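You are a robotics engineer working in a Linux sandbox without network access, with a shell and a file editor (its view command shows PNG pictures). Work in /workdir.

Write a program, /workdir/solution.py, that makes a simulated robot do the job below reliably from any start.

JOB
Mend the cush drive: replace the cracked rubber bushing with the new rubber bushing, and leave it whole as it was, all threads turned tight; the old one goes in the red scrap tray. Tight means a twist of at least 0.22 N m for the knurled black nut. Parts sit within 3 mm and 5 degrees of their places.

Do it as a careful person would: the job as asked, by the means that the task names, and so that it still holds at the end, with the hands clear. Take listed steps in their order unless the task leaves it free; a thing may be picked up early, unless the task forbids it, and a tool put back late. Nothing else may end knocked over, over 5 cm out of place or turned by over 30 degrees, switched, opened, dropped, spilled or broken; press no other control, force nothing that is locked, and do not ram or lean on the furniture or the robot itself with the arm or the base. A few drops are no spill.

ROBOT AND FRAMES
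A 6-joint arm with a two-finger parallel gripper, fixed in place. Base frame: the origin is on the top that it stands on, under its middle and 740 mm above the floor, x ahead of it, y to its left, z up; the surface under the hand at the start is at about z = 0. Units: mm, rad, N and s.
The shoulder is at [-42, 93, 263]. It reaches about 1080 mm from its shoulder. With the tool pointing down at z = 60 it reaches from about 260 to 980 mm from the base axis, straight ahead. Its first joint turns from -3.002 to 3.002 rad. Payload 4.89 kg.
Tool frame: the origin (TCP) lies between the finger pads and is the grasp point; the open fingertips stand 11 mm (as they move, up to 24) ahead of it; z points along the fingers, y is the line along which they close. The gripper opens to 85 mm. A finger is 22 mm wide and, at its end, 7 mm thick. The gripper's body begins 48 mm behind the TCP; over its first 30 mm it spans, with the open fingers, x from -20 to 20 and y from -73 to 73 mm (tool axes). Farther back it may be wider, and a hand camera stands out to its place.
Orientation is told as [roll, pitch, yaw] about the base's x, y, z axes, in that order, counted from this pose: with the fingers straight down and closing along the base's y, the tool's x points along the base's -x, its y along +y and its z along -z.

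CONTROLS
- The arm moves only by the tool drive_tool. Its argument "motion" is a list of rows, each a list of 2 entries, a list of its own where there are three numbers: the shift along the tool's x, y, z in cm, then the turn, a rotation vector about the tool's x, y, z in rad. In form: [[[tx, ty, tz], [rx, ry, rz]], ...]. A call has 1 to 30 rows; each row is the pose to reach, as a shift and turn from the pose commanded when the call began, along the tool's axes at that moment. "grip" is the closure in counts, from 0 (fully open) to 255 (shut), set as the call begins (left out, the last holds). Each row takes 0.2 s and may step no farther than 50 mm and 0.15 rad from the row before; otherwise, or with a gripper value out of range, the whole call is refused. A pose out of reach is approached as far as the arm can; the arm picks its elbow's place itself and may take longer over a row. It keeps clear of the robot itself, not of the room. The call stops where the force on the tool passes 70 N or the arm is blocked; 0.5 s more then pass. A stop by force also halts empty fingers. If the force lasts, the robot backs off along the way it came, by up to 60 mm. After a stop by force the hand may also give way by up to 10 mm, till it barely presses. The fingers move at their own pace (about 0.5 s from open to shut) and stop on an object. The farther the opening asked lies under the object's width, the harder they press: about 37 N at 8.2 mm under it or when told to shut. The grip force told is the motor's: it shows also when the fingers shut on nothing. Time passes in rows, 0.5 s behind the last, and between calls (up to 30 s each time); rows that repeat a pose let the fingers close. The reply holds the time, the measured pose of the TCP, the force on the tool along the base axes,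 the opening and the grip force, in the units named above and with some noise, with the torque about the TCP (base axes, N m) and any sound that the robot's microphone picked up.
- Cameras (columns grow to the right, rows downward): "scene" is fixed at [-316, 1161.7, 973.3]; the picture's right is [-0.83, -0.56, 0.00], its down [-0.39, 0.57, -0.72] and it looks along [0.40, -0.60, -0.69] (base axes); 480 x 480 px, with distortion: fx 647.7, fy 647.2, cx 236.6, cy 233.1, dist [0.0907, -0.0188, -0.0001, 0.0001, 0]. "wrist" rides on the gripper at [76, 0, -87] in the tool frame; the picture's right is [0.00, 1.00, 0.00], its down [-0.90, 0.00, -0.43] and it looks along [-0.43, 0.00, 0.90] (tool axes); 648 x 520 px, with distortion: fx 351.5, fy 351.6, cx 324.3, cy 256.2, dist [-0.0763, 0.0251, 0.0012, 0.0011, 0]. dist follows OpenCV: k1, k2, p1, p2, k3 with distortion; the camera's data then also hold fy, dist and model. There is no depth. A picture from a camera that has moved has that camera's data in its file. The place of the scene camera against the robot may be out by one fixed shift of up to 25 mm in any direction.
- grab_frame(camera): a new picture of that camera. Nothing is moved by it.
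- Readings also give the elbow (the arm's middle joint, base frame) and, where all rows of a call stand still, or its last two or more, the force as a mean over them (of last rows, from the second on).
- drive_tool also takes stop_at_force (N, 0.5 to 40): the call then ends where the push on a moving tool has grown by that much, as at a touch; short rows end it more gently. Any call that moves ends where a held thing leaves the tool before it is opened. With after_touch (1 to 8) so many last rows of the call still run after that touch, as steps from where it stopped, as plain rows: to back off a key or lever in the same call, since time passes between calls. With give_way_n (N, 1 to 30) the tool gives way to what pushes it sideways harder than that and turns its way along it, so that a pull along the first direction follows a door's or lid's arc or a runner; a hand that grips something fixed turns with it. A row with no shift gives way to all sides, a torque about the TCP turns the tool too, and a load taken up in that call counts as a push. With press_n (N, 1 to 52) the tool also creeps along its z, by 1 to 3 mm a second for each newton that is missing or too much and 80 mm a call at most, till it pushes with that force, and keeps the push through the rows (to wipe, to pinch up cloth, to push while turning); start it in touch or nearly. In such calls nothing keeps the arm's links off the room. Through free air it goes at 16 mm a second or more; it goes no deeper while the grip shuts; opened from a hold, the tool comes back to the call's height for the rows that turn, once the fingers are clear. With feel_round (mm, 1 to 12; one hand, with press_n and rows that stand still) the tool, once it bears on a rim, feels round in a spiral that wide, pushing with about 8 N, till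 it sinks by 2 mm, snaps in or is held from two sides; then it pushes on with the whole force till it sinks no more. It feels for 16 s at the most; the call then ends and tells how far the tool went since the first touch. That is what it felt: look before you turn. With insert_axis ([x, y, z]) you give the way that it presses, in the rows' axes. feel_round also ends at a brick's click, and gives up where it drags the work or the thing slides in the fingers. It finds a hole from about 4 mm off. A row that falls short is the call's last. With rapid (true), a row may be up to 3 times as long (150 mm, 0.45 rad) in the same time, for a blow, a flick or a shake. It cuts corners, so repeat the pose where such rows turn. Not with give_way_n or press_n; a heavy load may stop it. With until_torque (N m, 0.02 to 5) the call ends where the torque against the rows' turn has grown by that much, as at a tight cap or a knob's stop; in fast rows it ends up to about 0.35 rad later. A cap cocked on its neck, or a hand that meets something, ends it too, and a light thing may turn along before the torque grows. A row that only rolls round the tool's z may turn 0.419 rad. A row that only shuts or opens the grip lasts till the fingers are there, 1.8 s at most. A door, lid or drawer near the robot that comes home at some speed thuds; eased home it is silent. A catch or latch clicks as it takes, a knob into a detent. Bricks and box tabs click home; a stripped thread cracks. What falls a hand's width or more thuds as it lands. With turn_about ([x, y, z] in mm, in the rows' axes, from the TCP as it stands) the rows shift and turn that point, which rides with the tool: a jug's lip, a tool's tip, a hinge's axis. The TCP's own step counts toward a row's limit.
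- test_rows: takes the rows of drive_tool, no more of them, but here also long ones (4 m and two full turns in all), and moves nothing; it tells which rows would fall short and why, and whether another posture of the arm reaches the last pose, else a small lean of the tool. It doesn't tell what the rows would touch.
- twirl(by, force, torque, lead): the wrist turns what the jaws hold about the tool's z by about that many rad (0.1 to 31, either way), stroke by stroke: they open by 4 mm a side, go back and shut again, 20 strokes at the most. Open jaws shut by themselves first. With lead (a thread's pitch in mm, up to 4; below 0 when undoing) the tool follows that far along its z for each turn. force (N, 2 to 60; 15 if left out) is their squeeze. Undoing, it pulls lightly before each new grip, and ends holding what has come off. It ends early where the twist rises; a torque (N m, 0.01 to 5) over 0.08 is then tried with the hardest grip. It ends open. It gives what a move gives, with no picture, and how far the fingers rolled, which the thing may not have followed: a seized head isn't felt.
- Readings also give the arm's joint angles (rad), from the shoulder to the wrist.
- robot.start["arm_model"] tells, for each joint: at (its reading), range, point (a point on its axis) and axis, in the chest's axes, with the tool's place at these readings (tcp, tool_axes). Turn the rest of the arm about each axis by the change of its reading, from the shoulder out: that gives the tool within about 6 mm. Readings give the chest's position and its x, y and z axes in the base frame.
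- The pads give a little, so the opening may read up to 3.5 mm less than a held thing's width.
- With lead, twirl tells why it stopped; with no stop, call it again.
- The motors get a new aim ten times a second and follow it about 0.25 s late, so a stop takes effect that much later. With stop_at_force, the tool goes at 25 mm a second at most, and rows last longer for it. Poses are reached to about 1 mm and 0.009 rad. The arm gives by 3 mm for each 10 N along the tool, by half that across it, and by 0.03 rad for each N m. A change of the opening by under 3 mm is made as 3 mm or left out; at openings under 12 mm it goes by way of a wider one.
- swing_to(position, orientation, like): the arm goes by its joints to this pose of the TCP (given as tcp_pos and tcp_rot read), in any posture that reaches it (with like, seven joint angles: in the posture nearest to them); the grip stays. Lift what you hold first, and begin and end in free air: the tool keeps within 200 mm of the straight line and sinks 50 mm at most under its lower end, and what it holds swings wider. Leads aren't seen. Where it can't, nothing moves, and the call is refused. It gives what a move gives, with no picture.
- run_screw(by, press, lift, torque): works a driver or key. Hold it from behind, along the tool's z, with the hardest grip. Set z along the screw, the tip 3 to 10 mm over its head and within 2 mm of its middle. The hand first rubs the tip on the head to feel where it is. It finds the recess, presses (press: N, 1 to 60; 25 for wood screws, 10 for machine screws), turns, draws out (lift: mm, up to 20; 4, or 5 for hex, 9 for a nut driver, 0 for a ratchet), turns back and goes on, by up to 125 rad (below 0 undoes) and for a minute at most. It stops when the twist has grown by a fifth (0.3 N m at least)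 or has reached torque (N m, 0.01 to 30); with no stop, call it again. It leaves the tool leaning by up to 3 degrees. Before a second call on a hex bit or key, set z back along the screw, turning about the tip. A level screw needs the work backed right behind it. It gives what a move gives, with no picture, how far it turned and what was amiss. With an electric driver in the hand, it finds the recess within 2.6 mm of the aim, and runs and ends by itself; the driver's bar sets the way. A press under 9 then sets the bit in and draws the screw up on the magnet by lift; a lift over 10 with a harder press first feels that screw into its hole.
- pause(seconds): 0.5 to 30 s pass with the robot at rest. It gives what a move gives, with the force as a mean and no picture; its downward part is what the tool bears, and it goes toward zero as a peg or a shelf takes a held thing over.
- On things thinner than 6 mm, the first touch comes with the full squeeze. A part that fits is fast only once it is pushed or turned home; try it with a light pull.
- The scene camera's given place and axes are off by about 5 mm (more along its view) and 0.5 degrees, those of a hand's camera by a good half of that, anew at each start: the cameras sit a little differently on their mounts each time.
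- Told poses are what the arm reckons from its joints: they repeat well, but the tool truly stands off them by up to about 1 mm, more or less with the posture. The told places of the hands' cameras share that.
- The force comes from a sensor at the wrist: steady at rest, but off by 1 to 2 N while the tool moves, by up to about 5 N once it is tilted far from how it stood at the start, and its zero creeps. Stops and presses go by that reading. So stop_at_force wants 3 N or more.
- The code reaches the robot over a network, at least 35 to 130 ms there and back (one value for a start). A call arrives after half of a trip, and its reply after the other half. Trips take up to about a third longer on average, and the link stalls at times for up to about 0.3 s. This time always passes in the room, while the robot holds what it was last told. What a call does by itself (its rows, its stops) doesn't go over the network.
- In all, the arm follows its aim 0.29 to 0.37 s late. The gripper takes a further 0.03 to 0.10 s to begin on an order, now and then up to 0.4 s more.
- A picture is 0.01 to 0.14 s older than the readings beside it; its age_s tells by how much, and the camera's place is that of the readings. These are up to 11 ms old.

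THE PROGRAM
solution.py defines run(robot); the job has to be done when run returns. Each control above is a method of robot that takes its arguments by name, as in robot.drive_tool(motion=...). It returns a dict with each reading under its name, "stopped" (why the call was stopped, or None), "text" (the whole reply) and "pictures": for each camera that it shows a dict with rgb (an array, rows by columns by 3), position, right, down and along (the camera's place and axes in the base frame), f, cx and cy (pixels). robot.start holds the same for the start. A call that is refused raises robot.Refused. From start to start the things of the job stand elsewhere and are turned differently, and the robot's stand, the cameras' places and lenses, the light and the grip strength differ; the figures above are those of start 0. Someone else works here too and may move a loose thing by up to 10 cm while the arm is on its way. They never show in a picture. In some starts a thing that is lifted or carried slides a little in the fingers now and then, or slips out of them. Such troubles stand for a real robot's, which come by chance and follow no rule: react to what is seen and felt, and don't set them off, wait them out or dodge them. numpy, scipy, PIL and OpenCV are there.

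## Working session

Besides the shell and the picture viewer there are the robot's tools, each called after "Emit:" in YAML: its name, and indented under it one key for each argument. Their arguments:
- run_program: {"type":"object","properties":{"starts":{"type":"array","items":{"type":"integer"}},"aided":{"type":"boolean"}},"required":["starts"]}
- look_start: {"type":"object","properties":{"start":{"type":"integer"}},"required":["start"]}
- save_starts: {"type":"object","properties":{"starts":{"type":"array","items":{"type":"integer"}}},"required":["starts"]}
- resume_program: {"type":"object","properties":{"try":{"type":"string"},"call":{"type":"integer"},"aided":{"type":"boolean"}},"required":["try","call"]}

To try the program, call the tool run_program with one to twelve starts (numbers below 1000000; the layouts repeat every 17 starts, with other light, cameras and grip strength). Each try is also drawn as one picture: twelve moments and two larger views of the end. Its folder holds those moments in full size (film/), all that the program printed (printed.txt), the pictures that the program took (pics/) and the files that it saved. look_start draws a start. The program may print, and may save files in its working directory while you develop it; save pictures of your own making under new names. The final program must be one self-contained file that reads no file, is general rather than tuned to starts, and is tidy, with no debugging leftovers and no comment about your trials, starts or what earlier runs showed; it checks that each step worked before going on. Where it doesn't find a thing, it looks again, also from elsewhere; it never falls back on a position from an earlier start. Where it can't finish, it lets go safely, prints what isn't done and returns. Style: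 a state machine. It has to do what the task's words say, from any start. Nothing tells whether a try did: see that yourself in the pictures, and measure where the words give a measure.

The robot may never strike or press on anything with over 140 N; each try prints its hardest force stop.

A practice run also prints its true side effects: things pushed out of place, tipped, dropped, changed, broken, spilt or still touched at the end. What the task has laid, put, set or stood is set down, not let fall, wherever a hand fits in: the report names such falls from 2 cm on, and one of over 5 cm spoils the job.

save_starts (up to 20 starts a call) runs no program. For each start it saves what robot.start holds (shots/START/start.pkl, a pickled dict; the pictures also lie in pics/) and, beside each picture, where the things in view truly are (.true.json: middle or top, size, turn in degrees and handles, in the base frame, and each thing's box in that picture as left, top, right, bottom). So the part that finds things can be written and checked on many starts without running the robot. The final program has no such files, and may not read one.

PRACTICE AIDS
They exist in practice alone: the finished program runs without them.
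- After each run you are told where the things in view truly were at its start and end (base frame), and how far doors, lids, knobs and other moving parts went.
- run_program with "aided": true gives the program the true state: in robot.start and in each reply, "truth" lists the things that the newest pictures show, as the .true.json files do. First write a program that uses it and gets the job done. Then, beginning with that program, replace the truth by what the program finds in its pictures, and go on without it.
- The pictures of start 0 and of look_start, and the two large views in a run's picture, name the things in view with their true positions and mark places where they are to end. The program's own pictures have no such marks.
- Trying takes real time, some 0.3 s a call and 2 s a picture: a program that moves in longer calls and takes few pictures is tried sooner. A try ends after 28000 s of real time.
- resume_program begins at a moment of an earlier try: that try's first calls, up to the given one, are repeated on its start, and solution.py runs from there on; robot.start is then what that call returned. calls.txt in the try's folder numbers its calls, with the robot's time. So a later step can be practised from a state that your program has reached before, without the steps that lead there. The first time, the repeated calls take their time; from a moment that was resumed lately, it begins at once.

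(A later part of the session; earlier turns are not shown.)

Emit:
resume_program:
  try: "runs/009_start0"
  call: 152
  aided: true

```text
start 0: the program ran to its end; ended at 312 s after 42 calls; force stops 0; side effects: none; picture: runs/013_start0/film.png
truly, at the start (base frame, mm): new rubber bushing middle [278.0, 594.0, 16.0], turned -83.0 degrees; black rubber bushing middle [125.0, 630.0, 61.0], turned -90.0 degrees; gold sprocket carrier middle [155.0, 600.0, 78.0], turned -90.0 degrees; axle collar middle [155.0, 600.0, 108.0], turned -90.0 degrees; knurled black nut middle [155.0, 600.0, 124.0], turned -90.0 degrees; red scrap tray inside top [140.0, 390.0, 4.0], turned -90.0 degrees; leaflet middle [474.0, 552.0, 133.0], turned -81.0 degrees; red scrap tray middle [140.0, 390.0, 15.0], turned -90.0 degrees
truly, at the end (base frame, mm): black rubber bushing middle [125.0, 630.0, 61.0], turned -90.0 degrees; gold sprocket carrier middle [155.0, 600.0, 78.0], turned -90.0 degrees; axle collar middle [155.0, 600.0, 108.0], turned -89.0 degrees; knurled black nut middle [155.0, 600.0, 124.0], turned -82.0 degrees; cracked rubber bushing middle [139.0, 389.0, 20.0], turned -90.0 degrees; red scrap tray inside top [140.0, 390.0, 4.0], turned -90.0 degrees; red scrap tray middle [140.0, 390.0, 15.0], turned -90.0 degrees; leaflet middle [474.0, 552.0, 133.0], turned -81.0 degrees; blue brake shoes box middle [-55.0, 820.0, 16.0], turned -88.0 degrees; small yellow marked gear middle [-75.0, 360.0, 9.0], turned -96.0 degrees
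 0.11, 0.07] T[-0.07, 0.03, 0.15] w32.8 
go [155.2 600.2 140.6] 2.03 {} -> t292.9 p[154.5, 601.5, 140.7] r[0.0, 0.002, 2.042] F[0.97, 0.76, -0.23] T[0.07, -0.11, 0.26] w32.8 
     knurled black nut [155.0, 600.0, 124.0] -78.0 0
go [155.2 600.2 140.6] 1.95 {} -> t294.4 p[154.7, 601.2, 140.7] r[0.0, 0.0, 1.969] F[0.21, 0.62, -0.18] T[0.13, -0.11, 0.37] w33.2 
go [155.2 600.2 140.6] 1.87 {} -> t295.7 p[154.8, 601.4, 140.7] r[0.0, 0.0, 1.89] F[0.53, 0.3, -0.32] T[0.0, 0.11, 0.44] w33.2 
     knurled black nut [155.0, 600.0, 124.0] -82.0 0
go [155.2 600.2 140.6] 1.79 {} -> t297.2 p[154.9, 601.4, 140.6] r[0.002, -0.002, 1.808] F[0.49, 0.15, -0.18] T[0.07, -0.12, 0.42] w33.6 
go [155.2 600.2 140.6] 1.71 {} -> t298.5 p[154.9, 601.5, 140.5] r[0.002, -0.002, 1.721] F[0.88, 0.54, -0.33] T[0.0, -0.08, 0.3] w34.0 
     knurled black nut [155.0, 600.0, 124.0] -82.0 0
go [155.2 600.2 140.6] 1.63 {} -> t300.0 p[155.0, 601.3, 140.3] r[0.0, -0.002, 1.642] F[0.54, 0.27, -0.09] T[-0.02, 0.14, 0.18] w33.6 
go [155.2 600.2 140.6] 1.55 {} -> t301.4 p[155.1, 601.3, 140.3] r[0.0, -0.002, 1.56] F[0.67, 0.34, -0.51] T[-0.03, 0.14, 0.09] w33.6 
     knurled black nut [155.0, 600.0, 124.0] -82.0 0
go [155.2 600.2 140.6] 1.47 {} -> t302.8 p[155.2, 601.3, 140.3] r[0.0, -0.001, 1.484] F[0.62, 0.31, -0.59] T[-0.03, 0.09, 0.13] w32.8 
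go [155.2 600.2 140.6] 1.39 {} -> t304.2 p[155.3, 601.4, 140.3] r[0.0, -0.002, 1.412] F[0.99, 0.3, -0.19] T[0.07, 0.21, 0.38] w32.8 
     knurled black nut [155.0, 600.0, 124.0] -82.0 0
go [155.2 600.2 140.6] 1.31 {} -> t305.6 p[155.4, 601.0, 140.1] r[0.0, -0.004, 1.333] F[1.62, 0.03, -0.45] T[0.08, 0.01, 0.44] w33.6 
go [155.2 600.2 140.6] 1.23 {} -> t307.0 p[155.4, 601.0, 140.0] r[0.0, -0.003, 1.25] F[0.76, 0.27, -0.33] T[-0.1, -0.22, 0.31] w33.6 
     knurled black nut [155.0, 600.0, 124.0] -82.0 0
go [155.2 600.2 140.6] 1.15 {} -> t308.4 p[155.5, 601.0, 139.9] r[0.0, -0.003, 1.161] F[0.57, -0.12, -0.25] T[0.02, -0.06, 0.3] w34.0 
go [155.2 600.2 140.6] 1.07 {} -> t309.8 p[155.5, 600.8, 140.0] r[0.002, -0.003, 1.084] F[0.46, -0.43, -0.52] T[0.0, -0.13, 0.15] w33.6 
     knurled black nut [155.0, 600.0, 124.0] -82.0 0
go [155.2 600.2 140.6] 1.07 {'grip': 118} -> t311.1 p[155.5, 600.9, 140.0] r[0.002, -0.004, 1.073] F[-0.05, -0.33, -0.64] T[0.05, -0.01, 0.01] w45.6 
go [155.2 600.2 200. ] 1.07 {} -> t312.2 p[155.0, 601.0, 200.4] r[0.002, -0.004, 1.073] F[-0.2, -0.3, -1.1] T[0.06, -0.04, -0.01] w45.6 
refused row 1 steps farther than a row can; nothing moved
```

```bash
cd /workdir; D=$(ls -d runs/* | tail -1); echo $D; cat $D/printed.txt | cut -c1-250 | grep -vE "grip': 118" | sed 's/^go \[[^]]*\]//' | head -24
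```

```text
runs/013_start0
 3.99 {} -> t234.8 p[155.2, 601.9, 147.1] r[0.004, -0.003, -2.29] F[0.5, -0.7, 0.3] T[0.11, 0.06, 0.02] w45.6 
 3.99 {} -> t235.8 p[155.8, 600.8, 147.7] r[0.003, -0.003, -2.292] F[0.4, -0.4, -0.1] T[0.08, 0.05, 0.02] w45.6 
 -1.61 {'grip': 255, 'until_torque': 0.12} -> t240.5 p[155.2, 601.0, 146.8] r[-0.002, 0.004, -1.611] F[-0.6, 2.9, -0.1] T[0.0, 0.01, 0.04] w32.8 
 -1.61 {'grip': 255, 'until_torque': 0.12} -> t248.8 p[155.3, 600.8, 146.4] r[-0.004, 0.0, -1.609] F[-1.1, 3.3, 0.1] T[0.04, 0.02, 0.04] w33.6 
 -1.61 {'grip': 255, 'until_torque': 0.12} -> t257.9 p[155.2, 600.4, 144.3] r[0.002, -0.002, -1.611] F[0.4, -0.6, -0.1] T[0.03, 0.03, 0.05] w34.0 
 -1.6 {'grip': 255, 'until_torque': 0.12} -> t267.1 p[155.2, 600.5, 143.2] r[-0.001, -0.002, -1.602] F[0.4, -0.7, -0.6] T[0.05, -0.01, 0.05] w32.8 
 -1.61 {'grip': 255, 'until_torque': 0.12} -> t276.6 p[155.3, 600.4, 141.7] r[-0.001, -0.002, -1.613] F[0.4, -0.8, -0.8] T[0.07, 0.06, 0.04] w33.6 
 -1.61 {'grip': 255, 'until_torque': 0.12} -> t285.1 p[155.2, 600.2, 140.6] r[-0.002, -0.002, -1.373] F[0.5, -2.8, 0.4] T[0.04, 0.01, -0.02] w33.6 ['stopped in row 15: the torque grew by the amount asked; the commanded pose is n
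     knurled black nut [155.0, 600.0, 124.0] -70.0 0
     knurled black nut [155.0, 600.0, 124.0] -70.0 0
 2.19 {'grip': 255} -> t290.1 p[154.4, 601.3, 140.8] r[0.002, 0.002, 2.197] F[0.32, 0.1, -0.62] T[-0.01, 0.06, 0.02] w32.8 
 2.11 {} -> t291.4 p[154.5, 601.4, 140.7] r[0.0, 0.002, 2.115] F[0.49, 0.11, 0.07] T[-0.07, 0.03, 0.15] w32.8 
 2.03 {} -> t292.9 p[154.5, 601.5, 140.7] r[0.0, 0.002, 2.042] F[0.97, 0.76, -0.23] T[0.07, -0.11, 0.26] w32.8 
     knurled black nut [155.0, 600.0, 124.0] -78.0 0
 1.95 {} -> t294.4 p[154.7, 601.2, 140.7] r[0.0, 0.0, 1.969] F[0.21, 0.62, -0.18] T[0.13, -0.11, 0.37] w33.2 
 1.87 {} -> t295.7 p[154.8, 601.4, 140.7] r[0.0, 0.0, 1.89] F[0.53, 0.3, -0.32] T[0.0, 0.11, 0.44] w33.2 
     knurled black nut [155.0, 600.0, 124.0] -82.0 0
 1.79 {} -> t297.2 p[154.9, 601.4, 140.6] r[0.002, -0.002, 1.808] F[0.49, 0.15, -0.18] T[0.07, -0.12, 0.42] w33.6 
 1.71 {} -> t298.5 p[154.9, 601.5, 140.5] r[0.002, -0.002, 1.721] F[0.88, 0.54, -0.33] T[0.0, -0.08, 0.3] w34.0 
     knurled black nut [155.0, 600.0, 124.0] -82.0 0
 1.63 {} -> t300.0 p[155.0, 601.3, 140.3] r[0.0, -0.002, 1.642] F[0.54, 0.27, -0.09] T[-0.02, 0.14, 0.18] w33.6 
 1.55 {} -> t301.4 p[155.1, 601.3, 140.3] r[0.0, -0.002, 1.56] F[0.67, 0.34, -0.51] T[-0.03, 0.14, 0.09] w33.6 
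     knurled black nut [155.0, 600.0, 124.0] -82.0 0
 1.47 {} -> t302.8 p[155.2, 601.3, 140.3] r[0.0, -0.001, 1.484] F[0.62, 0.31, -0.59] T[-0.03, 0.09, 0.13] w32.8 
```

```bash
cd /workdir && ls && cat explib.py && cat vis0.py && cat mont.py && nproc && free -g
```

```text
exp.py
explib.py
mont.py
pics
runs
shots
solution.py
start0
view
vis0.py
import numpy as np
from scipy.spatial.transform import Rotation as Ro
np.set_printoptions(precision=1,suppress=True)
R0=np.diag([-1.,1,-1])
def rot(rpy): return Ro.from_euler('xyz',rpy).as_matrix()@R0
def cnt(w): return int(round(np.clip((85.2-w)*3,0,255)))
def short(r):
    extra=[l for l in r['text'].split('\n') if not l.startswith(('chest','elbow','joint','clock','tcp_','contact_f','mean f','torque','width','finger_f'))]
    return f"t{r['clock']} p{r['tcp_pos']} r{r['tcp_rot']} F{r.get('mean force',r['contact_force'])} T{r['torque']} w{r['width']} {extra if extra else ''}"
class Arm:
    def __init__(s,robot):
        s.r=robot; s.last=robot.start; s.sync()
    def sync(s):
        s.p=np.array(s.last['tcp_pos']); q=s.last['joint angles']; s.psi=q[0]-q[-1]
    def q7(s): return s.last['joint angles'][-1]
    def go(s,p=None,psi=None,step=45,hold=0,first=False,astep=0.14,**kw):
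        p=s.p if p is None else np.array(p,float)
        psi=s.psi if psi is None else psi
        d=rot([0,0,s.psi]).T@(p-s.p); w=np.array([0,0,s.psi-psi])
        if np.linalg.norm(d[:2])<1e-6: astep=max(astep,0.41) if astep==0.14 else astep
        n=int(max(1,np.ceil(np.linalg.norm(d)/step),np.ceil(np.linalg.norm(w)/astep)))
        rows=[[(d*k/n/10).tolist(),(w*k/n).tolist()] for k in range(0 if first else 1,n+1)]
        rows+=[rows[-1]]*hold
        s.last=s.r.drive_tool(motion=rows,**kw)
        s.p,s.psi=p,psi
        print('go',p,round(psi,2),kw,'->',short(s.last))
        if s.last['stopped'] or 'feel_round' in kw or 'press_n' in kw: s.p=np.array(s.last['tcp_pos'])
        if 'out of reach' in s.last['text']: raise RuntimeError('reach')
        return s.last
    def z(s,z,**kw): return s.go([s.p[0],s.p[1],z],**kw)
    def pic(s,names=(),cam='wrist'):
        r=s.r.grab_frame(camera=cam)
        for t in r.get('truth',[]):
            if any(n in t['name'] for n in names): print('    ',t['name'],t['centre'],t['yaw'],t['tilt'])
        return r
import json, numpy as np, cv2
from scipy.spatial.transform import Rotation as Ro
from scipy.optimize import least_squares
from scipy import ndimage as ndi
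np.set_printoptions(precision=2,suppress=True,linewidth=150)
def load(path):
    path=path.replace('.png','')
    d=json.load(open(path+'.json')); d['rgb']=cv2.imread(path+'.png')[:,:,::-1].copy(); return d
class Cam:
    def __init__(s,d):
        s.d=d; s.rgb=d['rgb']; A=np.array([d['right'],d['down'],d['along']],float).T
        u,_,v=np.linalg.svd(A); s.A=u@v; s.p=np.array(d['position'],float)
    def pose(s,m): return s.A@Ro.from_rotvec(m[3:]).as_matrix(), s.p+s.A@m[:3]
    def proj(s,P,m):
        A,p=s.pose(m); q=(np.asarray(P,float)-p)@A; x,y=q[...,0]/q[...,2],q[...,1]/q[...,2]
        k1,k2,p1,p2,k3=s.d['dist']; r=x*x+y*y; g=1+r*(k1+r*(k2+r*k3))
        return np.stack([s.d['f']*(x*g+2*p1*x*y+p2*(r+2*x*x))+s.d['cx'], s.d['fy']*(y*g+p1*(r+2*y*y)+2*p2*x*y)+s.d['cy']],-1)
    def rect(s,c,z,half,res,m):
        g=np.arange(-half,half+1e-6,res); X,Y=np.meshgrid(g,-g)
        uv=s.proj(np.stack([X+c[0],Y+c[1],0*X+z],-1),m).astype(np.float32)
        return cv2.remap(s.rgb,uv[...,0],uv[...,1],cv2.INTER_CUBIC)
def grey(c):
    if not hasattr(c,'g'): c.g=cv2.GaussianBlur(np.sqrt(c.rgb.astype(np.float32).mean(2)),(0,0),0.6)
    return c.g
def ring(cx,cy,z,r,n=48):
    a=np.arange(n)*2*np.pi/n; N=np.c_[np.cos(a),np.sin(a),0*a]
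    return np.array([cx,cy,z])+r*N,N
def edges(c,m,P,N,pol,reach,img=None):
    u=c.proj(P,m); T=np.cross([0,0,1.],N); t=c.proj(P+0.1*T,m)-u; n=np.c_[t[:,1],-t[:,0]]; n/=np.linalg.norm(n,axis=1)[:,None]
    n*=np.sign(((c.proj(P+0.1*N,m)-u)*n).sum(1))[:,None]
    s=np.arange(-reach-.5,reach+.51,.25); S=u[:,None]+s[None,:,None]*n[:,None]
    v=ndi.map_coordinates(grey(c) if img is None else img,[S[...,1],S[...,0]],order=3,mode='nearest')
    d=(v[:,4:]-v[:,:-4]); d=d*pol if pol else abs(d); k=d.argmax(1)
    return u+s[2:-2][k][:,None]*n,n,d.max(1)*((k>0)&(k<d.shape[1]-1))
def fitring(C,m,x0,pol,free=(0,1,2,3),reach=(4,2.5,2),keep=None):
    x=np.array(x0,float); free=list(free)
    for R in reach:
        ob=[]
        for c in C:
            P,N=ring(*x); e,n,w=edges(c,m,P,N,pol,R); ok=w>0.35
            if keep is not None: ok&=keep(c,P,N)
            ob.append((c,e,n,ok))
        def res(v):
            y=x.copy(); y[free]=v; P,N=ring(*y)
            return np.concatenate([((c.proj(P,m)-e)*n).sum(1)[ok] for c,e,n,ok in ob])
        r=least_squares(res,x[free],loss='cauchy',f_scale=.4); x[free]=r.x
    return x,np.median(abs(r.fun)),len(r.fun)
def overlay(c,m,rings,box,s=4,gamma=.7):
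    im=c.rgb[box[1]:box[3],box[0]:box[2],::-1]; im=(255*(im/255.)**gamma).astype(np.uint8); im=cv2.resize(im,None,fx=s,fy=s,interpolation=cv2.INTER_CUBIC)
    for x in rings:
        for u in (c.proj(ring(*x,n=60)[0],m)-box[:2]+.5)*s-.5: cv2.circle(im,(int(round(u[0])),int(round(u[1]))),1,(0,255,0),-1)
    return im
import sys, cv2, numpy as np
def mont(files,out,n=2,scale=1.0,crop=None,gamma=1.0):
    L=[]
    for f in files:
        im=cv2.imread(f) if isinstance(f,str) else f
        if crop: im=im[crop[1]:crop[3],crop[0]:crop[2]]
        if gamma!=1: im=(255*(im/255.)**gamma).astype(np.uint8)
        im=cv2.resize(im,None,fx=scale,fy=scale,interpolation=cv2.INTER_CUBIC)
        if isinstance(f,str): cv2.putText(im,'/'.join(f.split('/')[-3::2]),(3,14),0,0.45,(0,255,0),1)
        L.append(im)
    H=max(i.shape[0] for i in L);W=max(i.shape[1] for i in L)
    L=[cv2.copyMakeBorder(i,0,H-i.shape[0],0,W-i.shape[1],0) for i in L]
    while len(L)%n: L.append(np.zeros_like(L[0]))
    cv2.imwrite(out,np.vstack([np.hstack(L[i:i+n]) for i in range(0,len(L),n)]))
if __name__=='__main__':
    import argparse
    p=argparse.ArgumentParser();p.add_argument('files',nargs='+');p.add_argument('-o',default='view/m.png');p.add_argument('-n',type=int,default=2);p.add_argument('-s',type=float,default=1);p.add_argument('-c',type=int,nargs=4);p.add_argument('-g',type=float,default=1)
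    a=p.parse_args();mont(a.files,a.o,a.n,a.s,a.c,a.g)
2
               total        used        free      shared  buff/cache   available
Mem:               3           0           3           0           0           3
Swap:              0           0           0
```

```bash
cd /workdir && cat exp.py && cat /tmp/cal.py; ls runs; ls shots | head -3; ls shots/0 shots/0/pics; cat shots/0/pics/*scene.true.json
```

```text
def run(robot):
    a=Arm(robot)
    a.go([155.3,600.6,a.p[2]-1],grip=cnt(46),first=True)
    a.go(psi=a.psi+a.q7()+2.8); a.sync(); a.go([155.4,600.8,148.5])
    for i in range(9):
        a.go(a.p-[0,0,1.34],psi=a.psi-(5.6 if i!=4 else 5.6),grip=255,first=True,until_torque=0.12,astep=0.41)
        if a.last['stopped']: break
        a.go(psi=a.psi+a.q7()+2.8,grip=cnt(46),first=True)
    a.sync(); a.pic(['nut'])
    a.go(psi=a.psi+a.q7()+1.0,grip=cnt(46),first=True); a.pic(['nut']); a.go(grip=255)
    for i in range(14):
        a.go(psi=a.psi-0.08,hold=2)
        if i%2: a.pic(['nut'])
        if 'crack' in a.last['text']: break
    a.go(grip=cnt(46)); a.z(200)
    try:
        print(robot.drive_tool(motion=[[[2,0,0],[0,0,-0.4]]])['text'][:60])
    except robot.Refused as e: print('refused',e)
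import sys; sys.path.insert(0,'/workdir')
from vis0 import *
F=['runs/002_start0/pics/%03d_wrist'%i for i in (8,10,12,15,17)]+['runs/007_start0/pics/%03d_wrist'%i for i in (36,47,66)]
C=[Cam(load(f)) for f in F]
m0=np.zeros(6)
def pts(x): 
    a=x[2]+np.pi/4+np.arange(4)*np.pi/2
    return np.c_[x[0]+x[3]*np.cos(a),x[1]+x[3]*np.sin(a),np.full(4,x[4])]
x=np.array([155,600,0,42.43,92])
obs=[]
for c in C:
    f=c.rgb.astype(np.float32); g=f[...,2]/(f[...,0]+1)
    lab,n=ndi.label(cv2.GaussianBlur(g,(0,0),0.7)>0.62)
    for k,u in enumerate(c.proj(pts(x),m0)):
        w=lab[int(u[1])-6:int(u[1])+7,int(u[0])-6:int(u[0])+7]; w=w[w>0]
        if not len(w): continue
        M=lab==np.bincount(w).argmax()
        if M.sum()>2500: continue
        yy,xx=np.nonzero(M); obs.append((c,k,np.array([xx.mean(),yy.mean()]))); 
def res(v):
    P=pts([v[6],v[7],v[8],42.43,v[9]])
    return np.concatenate([c.proj(P[k],v[:6])-u for c,k,u in obs]+[v[:3]/3*.3,v[3:6]/.005*.3,[(v[9]-96.4)*10]])
r=least_squares(res,np.r_[m0,155,600,0,92],loss='soft_l1',f_scale=.4,x_scale=[1,1,1,.01,.01,.01,1,1,.01,1])
print(len(obs),r.x[:3],r.x[3:6]*1000,r.x[6:]); print(res(r.x).round(1)); np.save('/tmp/m0.npy',r.x)
for c in C: print(c.d.get('age_s'),c.p)
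002_start0
003_start0
004_start0
005_start0
006_start0
007_start0
008_start0
009_start0
010_start0
013_start0
0
1
10
shots/0:
pics
start.pkl

shots/0/pics:
000_scene.json
000_scene.png
000_scene.true.json
000_wrist.json
000_wrist.png
000_wrist.true.json
{"time_s": 0.0, "things": [{"name": "new rubber bushing", "centre": [278.0, 594.0, 16.0], "size": [28.0, 28.0, 32.0], "yaw": -83.0, "tilt": 0, "foot_top_z": [0.0, 32.0], "box": [129, 286, 146, 308]}, {"name": "black rubber bushing", "centre": [125.0, 630.0, 61.0], "size": [28.0, 28.0, 32.0], "yaw": -90.0, "tilt": 0, "foot_top_z": [45.0, 77.0], "box": [182, 329, 196, 336]}, {"name": "gold sprocket carrier", "centre": [155.0, 600.0, 78.0], "size": [138.0, 138.0, 42.0], "yaw": -90.0, "tilt": 0, "foot_top_z": [57.0, 99.0], "box": [145, 273, 224, 334]}, {"name": "axle collar", "centre": [155.0, 600.0, 108.0], "size": [26.0, 26.0, 18.0], "yaw": -90.0, "tilt": 0, "foot_top_z": [99.0, 117.0], "box": [176, 295, 192, 304]}, {"name": "knurled black nut", "centre": [155.0, 600.0, 124.0], "size": [34.0, 34.0, 14.0], "yaw": -90.0, "tilt": 0, "foot_top_z": [117.0, 131.0], "box": [173, 280, 193, 298]}, {"name": "red scrap tray inside", "top": [140.0, 390.0, 4.0], "size": [124.0, 94.0], "yaw": -90.0}, {"name": "leaflet", "centre": [474.0, 552.0, 133.0], "size": [420.0, 193.0, 265.0], "yaw": -81.0, "tilt": 0, "foot_top_z": [0.0, 265.0], "box": [-13, 92, 169, 338]}, {"name": "red scrap tray", "centre": [140.0, 390.0, 15.0], "size": [140.0, 110.0, 30.0], "yaw": -90.0, "tilt": 0, "foot_top_z": [0.0, 30.0], "box": [213, 228, 296, 301]}]}
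```

```bash
cd /workdir && python3 mont.py shots/{0,1,2,3,4,5,6,7,8,9,10,11}/pics/000_scene.png -n 4 -s 0.9 -o view/a.png && python3 mont.py runs/002_start0/pics/0{08,10,12,15}_wrist.png -n 2 -o view/b.png; ls runs/009_start0/pics | head -100; cat runs/009_start0/calls.txt | head -30
```

```text
099_wrist.json
099_wrist.png
106_wrist.json
106_wrist.png
108_wrist.json
108_wrist.png
110_wrist.json
110_wrist.png
117_wrist.json
117_wrist.png
122_wrist.json
122_wrist.png
126_wrist.json
126_wrist.png
129_wrist.json
129_wrist.png
132_wrist.json
132_wrist.png
135_wrist.json
135_wrist.png
137_wrist.json
137_wrist.png
140_wrist.json
140_wrist.png
143_wrist.json
143_wrist.png
151_wrist.json
151_wrist.png
153_wrist.json
153_wrist.png
157_wrist.json
157_wrist.png
166_wrist.json
166_wrist.png
177_wrist.json
177_wrist.png
179_wrist.json
179_wrist.png
181_wrist.json
181_wrist.png
1 1.9 s drive_tool
2 3.2 s drive_tool
3 4.8 s drive_tool
4 6.7 s drive_tool
5 8.3 s drive_tool
6 10.6 s drive_tool
7 14.4 s drive_tool
8 18.3 s drive_tool
9 22.7 s drive_tool
10 26.6 s drive_tool
11 31.0 s drive_tool
12 35.0 s drive_tool
13 39.3 s drive_tool
14 43.3 s drive_tool
15 47.6 s drive_tool
16 51.6 s drive_tool
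17 55.9 s drive_tool
18 57.3 s drive_tool
19 58.2 s drive_tool
20 62.6 s drive_tool
21 66.9 s drive_tool
22 68.3 s drive_tool
23 68.4 s grab_frame
24 70.1 s drive_tool
25 70.2 s grab_frame
26 73.0 s drive_tool
27 74.6 s drive_tool
28 76.2 s drive_tool
29 77.9 s drive_tool
30 79.2 s drive_tool
```

View /workdir/view/a.png

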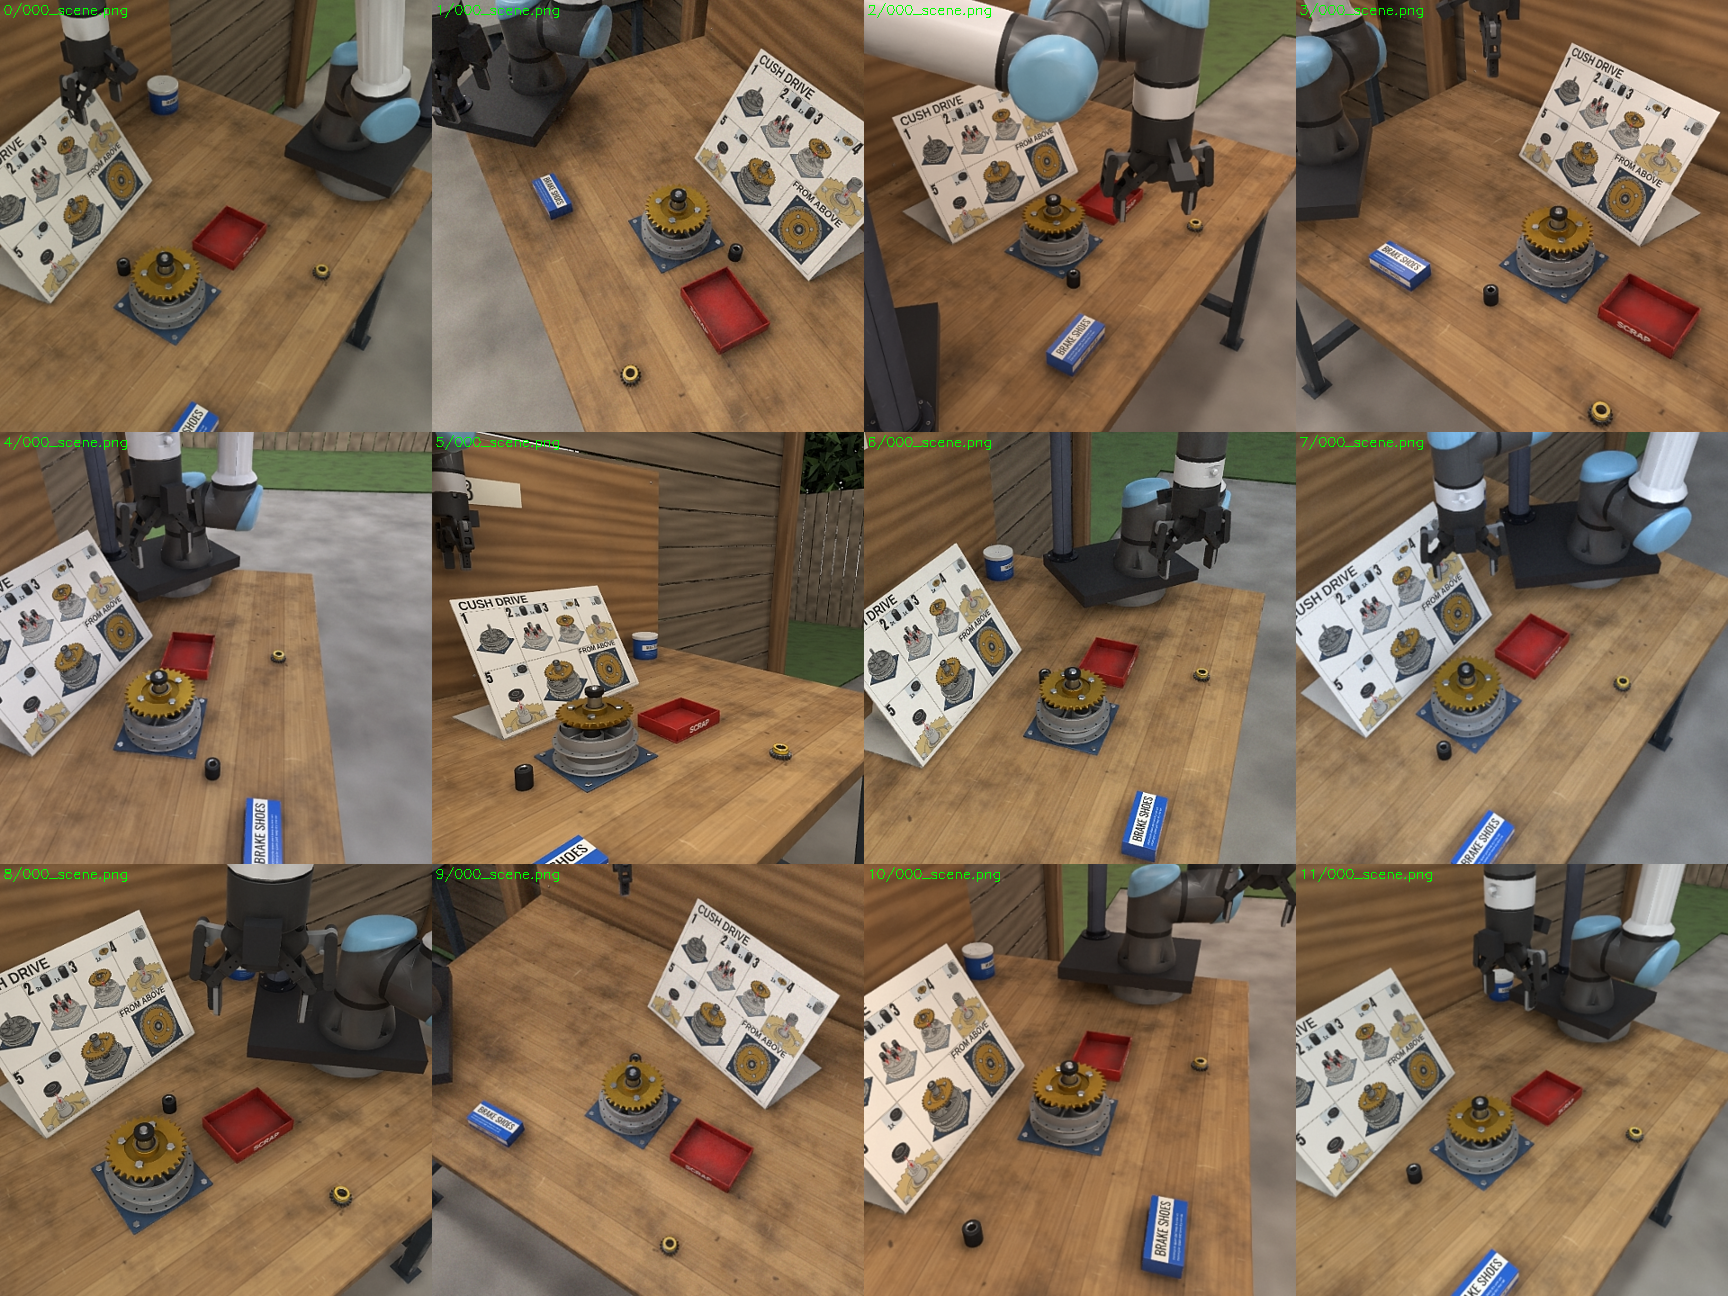

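View /workdir/view/b.png

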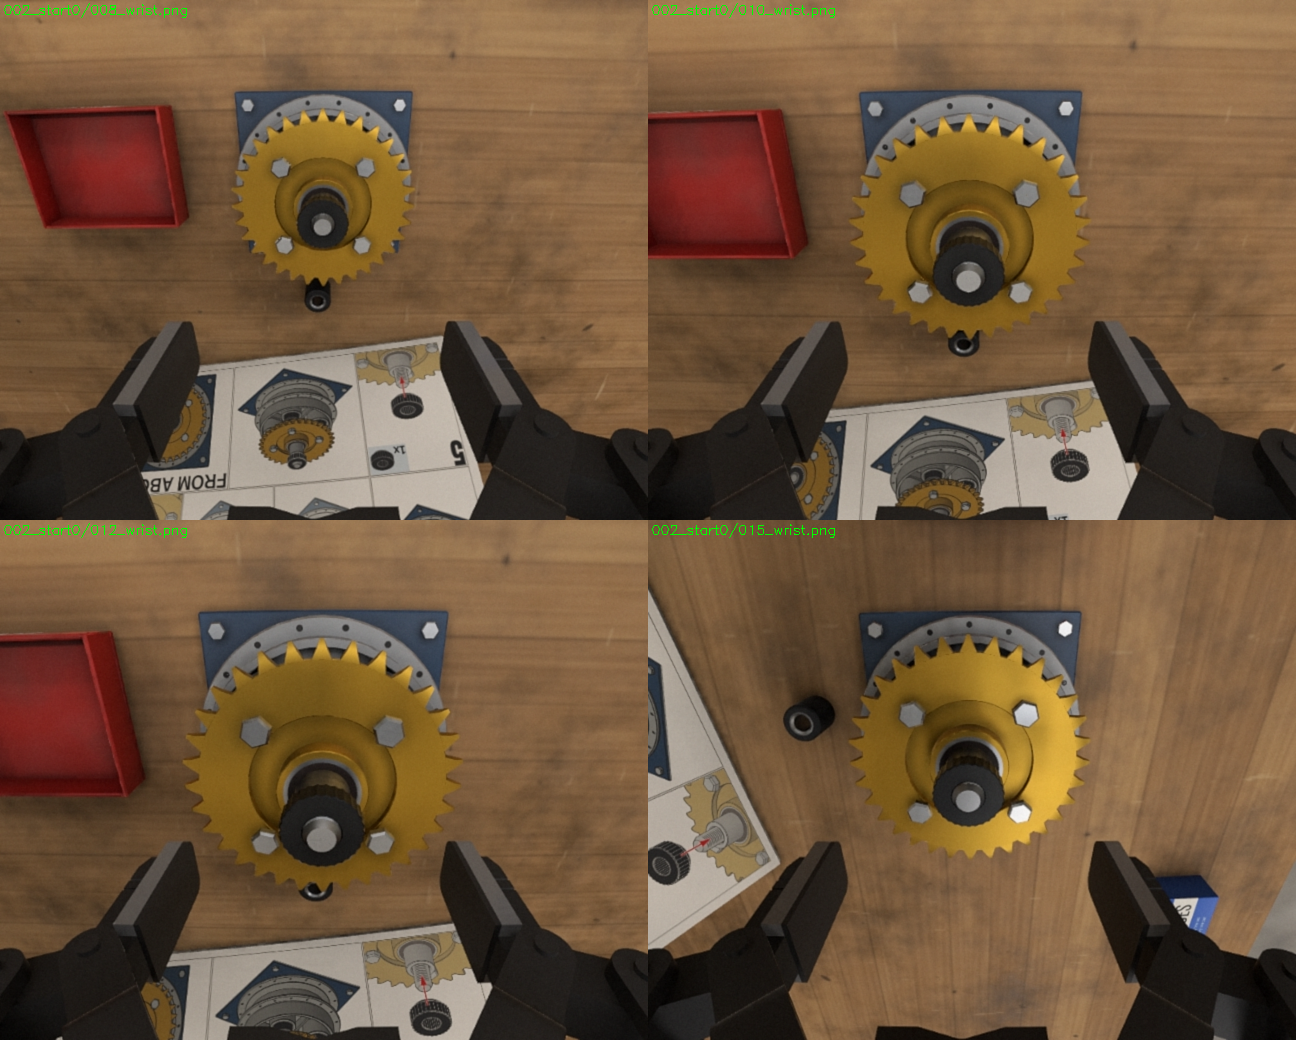

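```bash
cd /workdir && ls runs/007_start0/pics/*.png | tr '\n' ' '; python3 mont.py runs/007_start0/pics/0*_wrist.png -n 4 -s 0.7 -o view/a.png; python3 mont.py runs/009_start0/pics/*_wrist.png -n 5 -s 0.55 -o view/b.png
```

```text
runs/007_start0/pics/036_wrist.png runs/007_start0/pics/047_wrist.png runs/007_start0/pics/050_wrist.png runs/007_start0/pics/054_wrist.png runs/007_start0/pics/061_wrist.png runs/007_start0/pics/066_wrist.png runs/007_start0/pics/072_wrist.png runs/007_start0/pics/074_wrist.png runs/007_start0/pics/077_wrist.png runs/007_start0/pics/079_wrist.png runs/007_start0/pics/080_scene.png runs/007_start0/pics/087_wrist.png runs/007_start0/pics/090_wrist.png runs/007_start0/pics/093_wrist.png runs/007_start0/pics/095_wrist.png runs/007_start0/pics/097_wrist.png 
```

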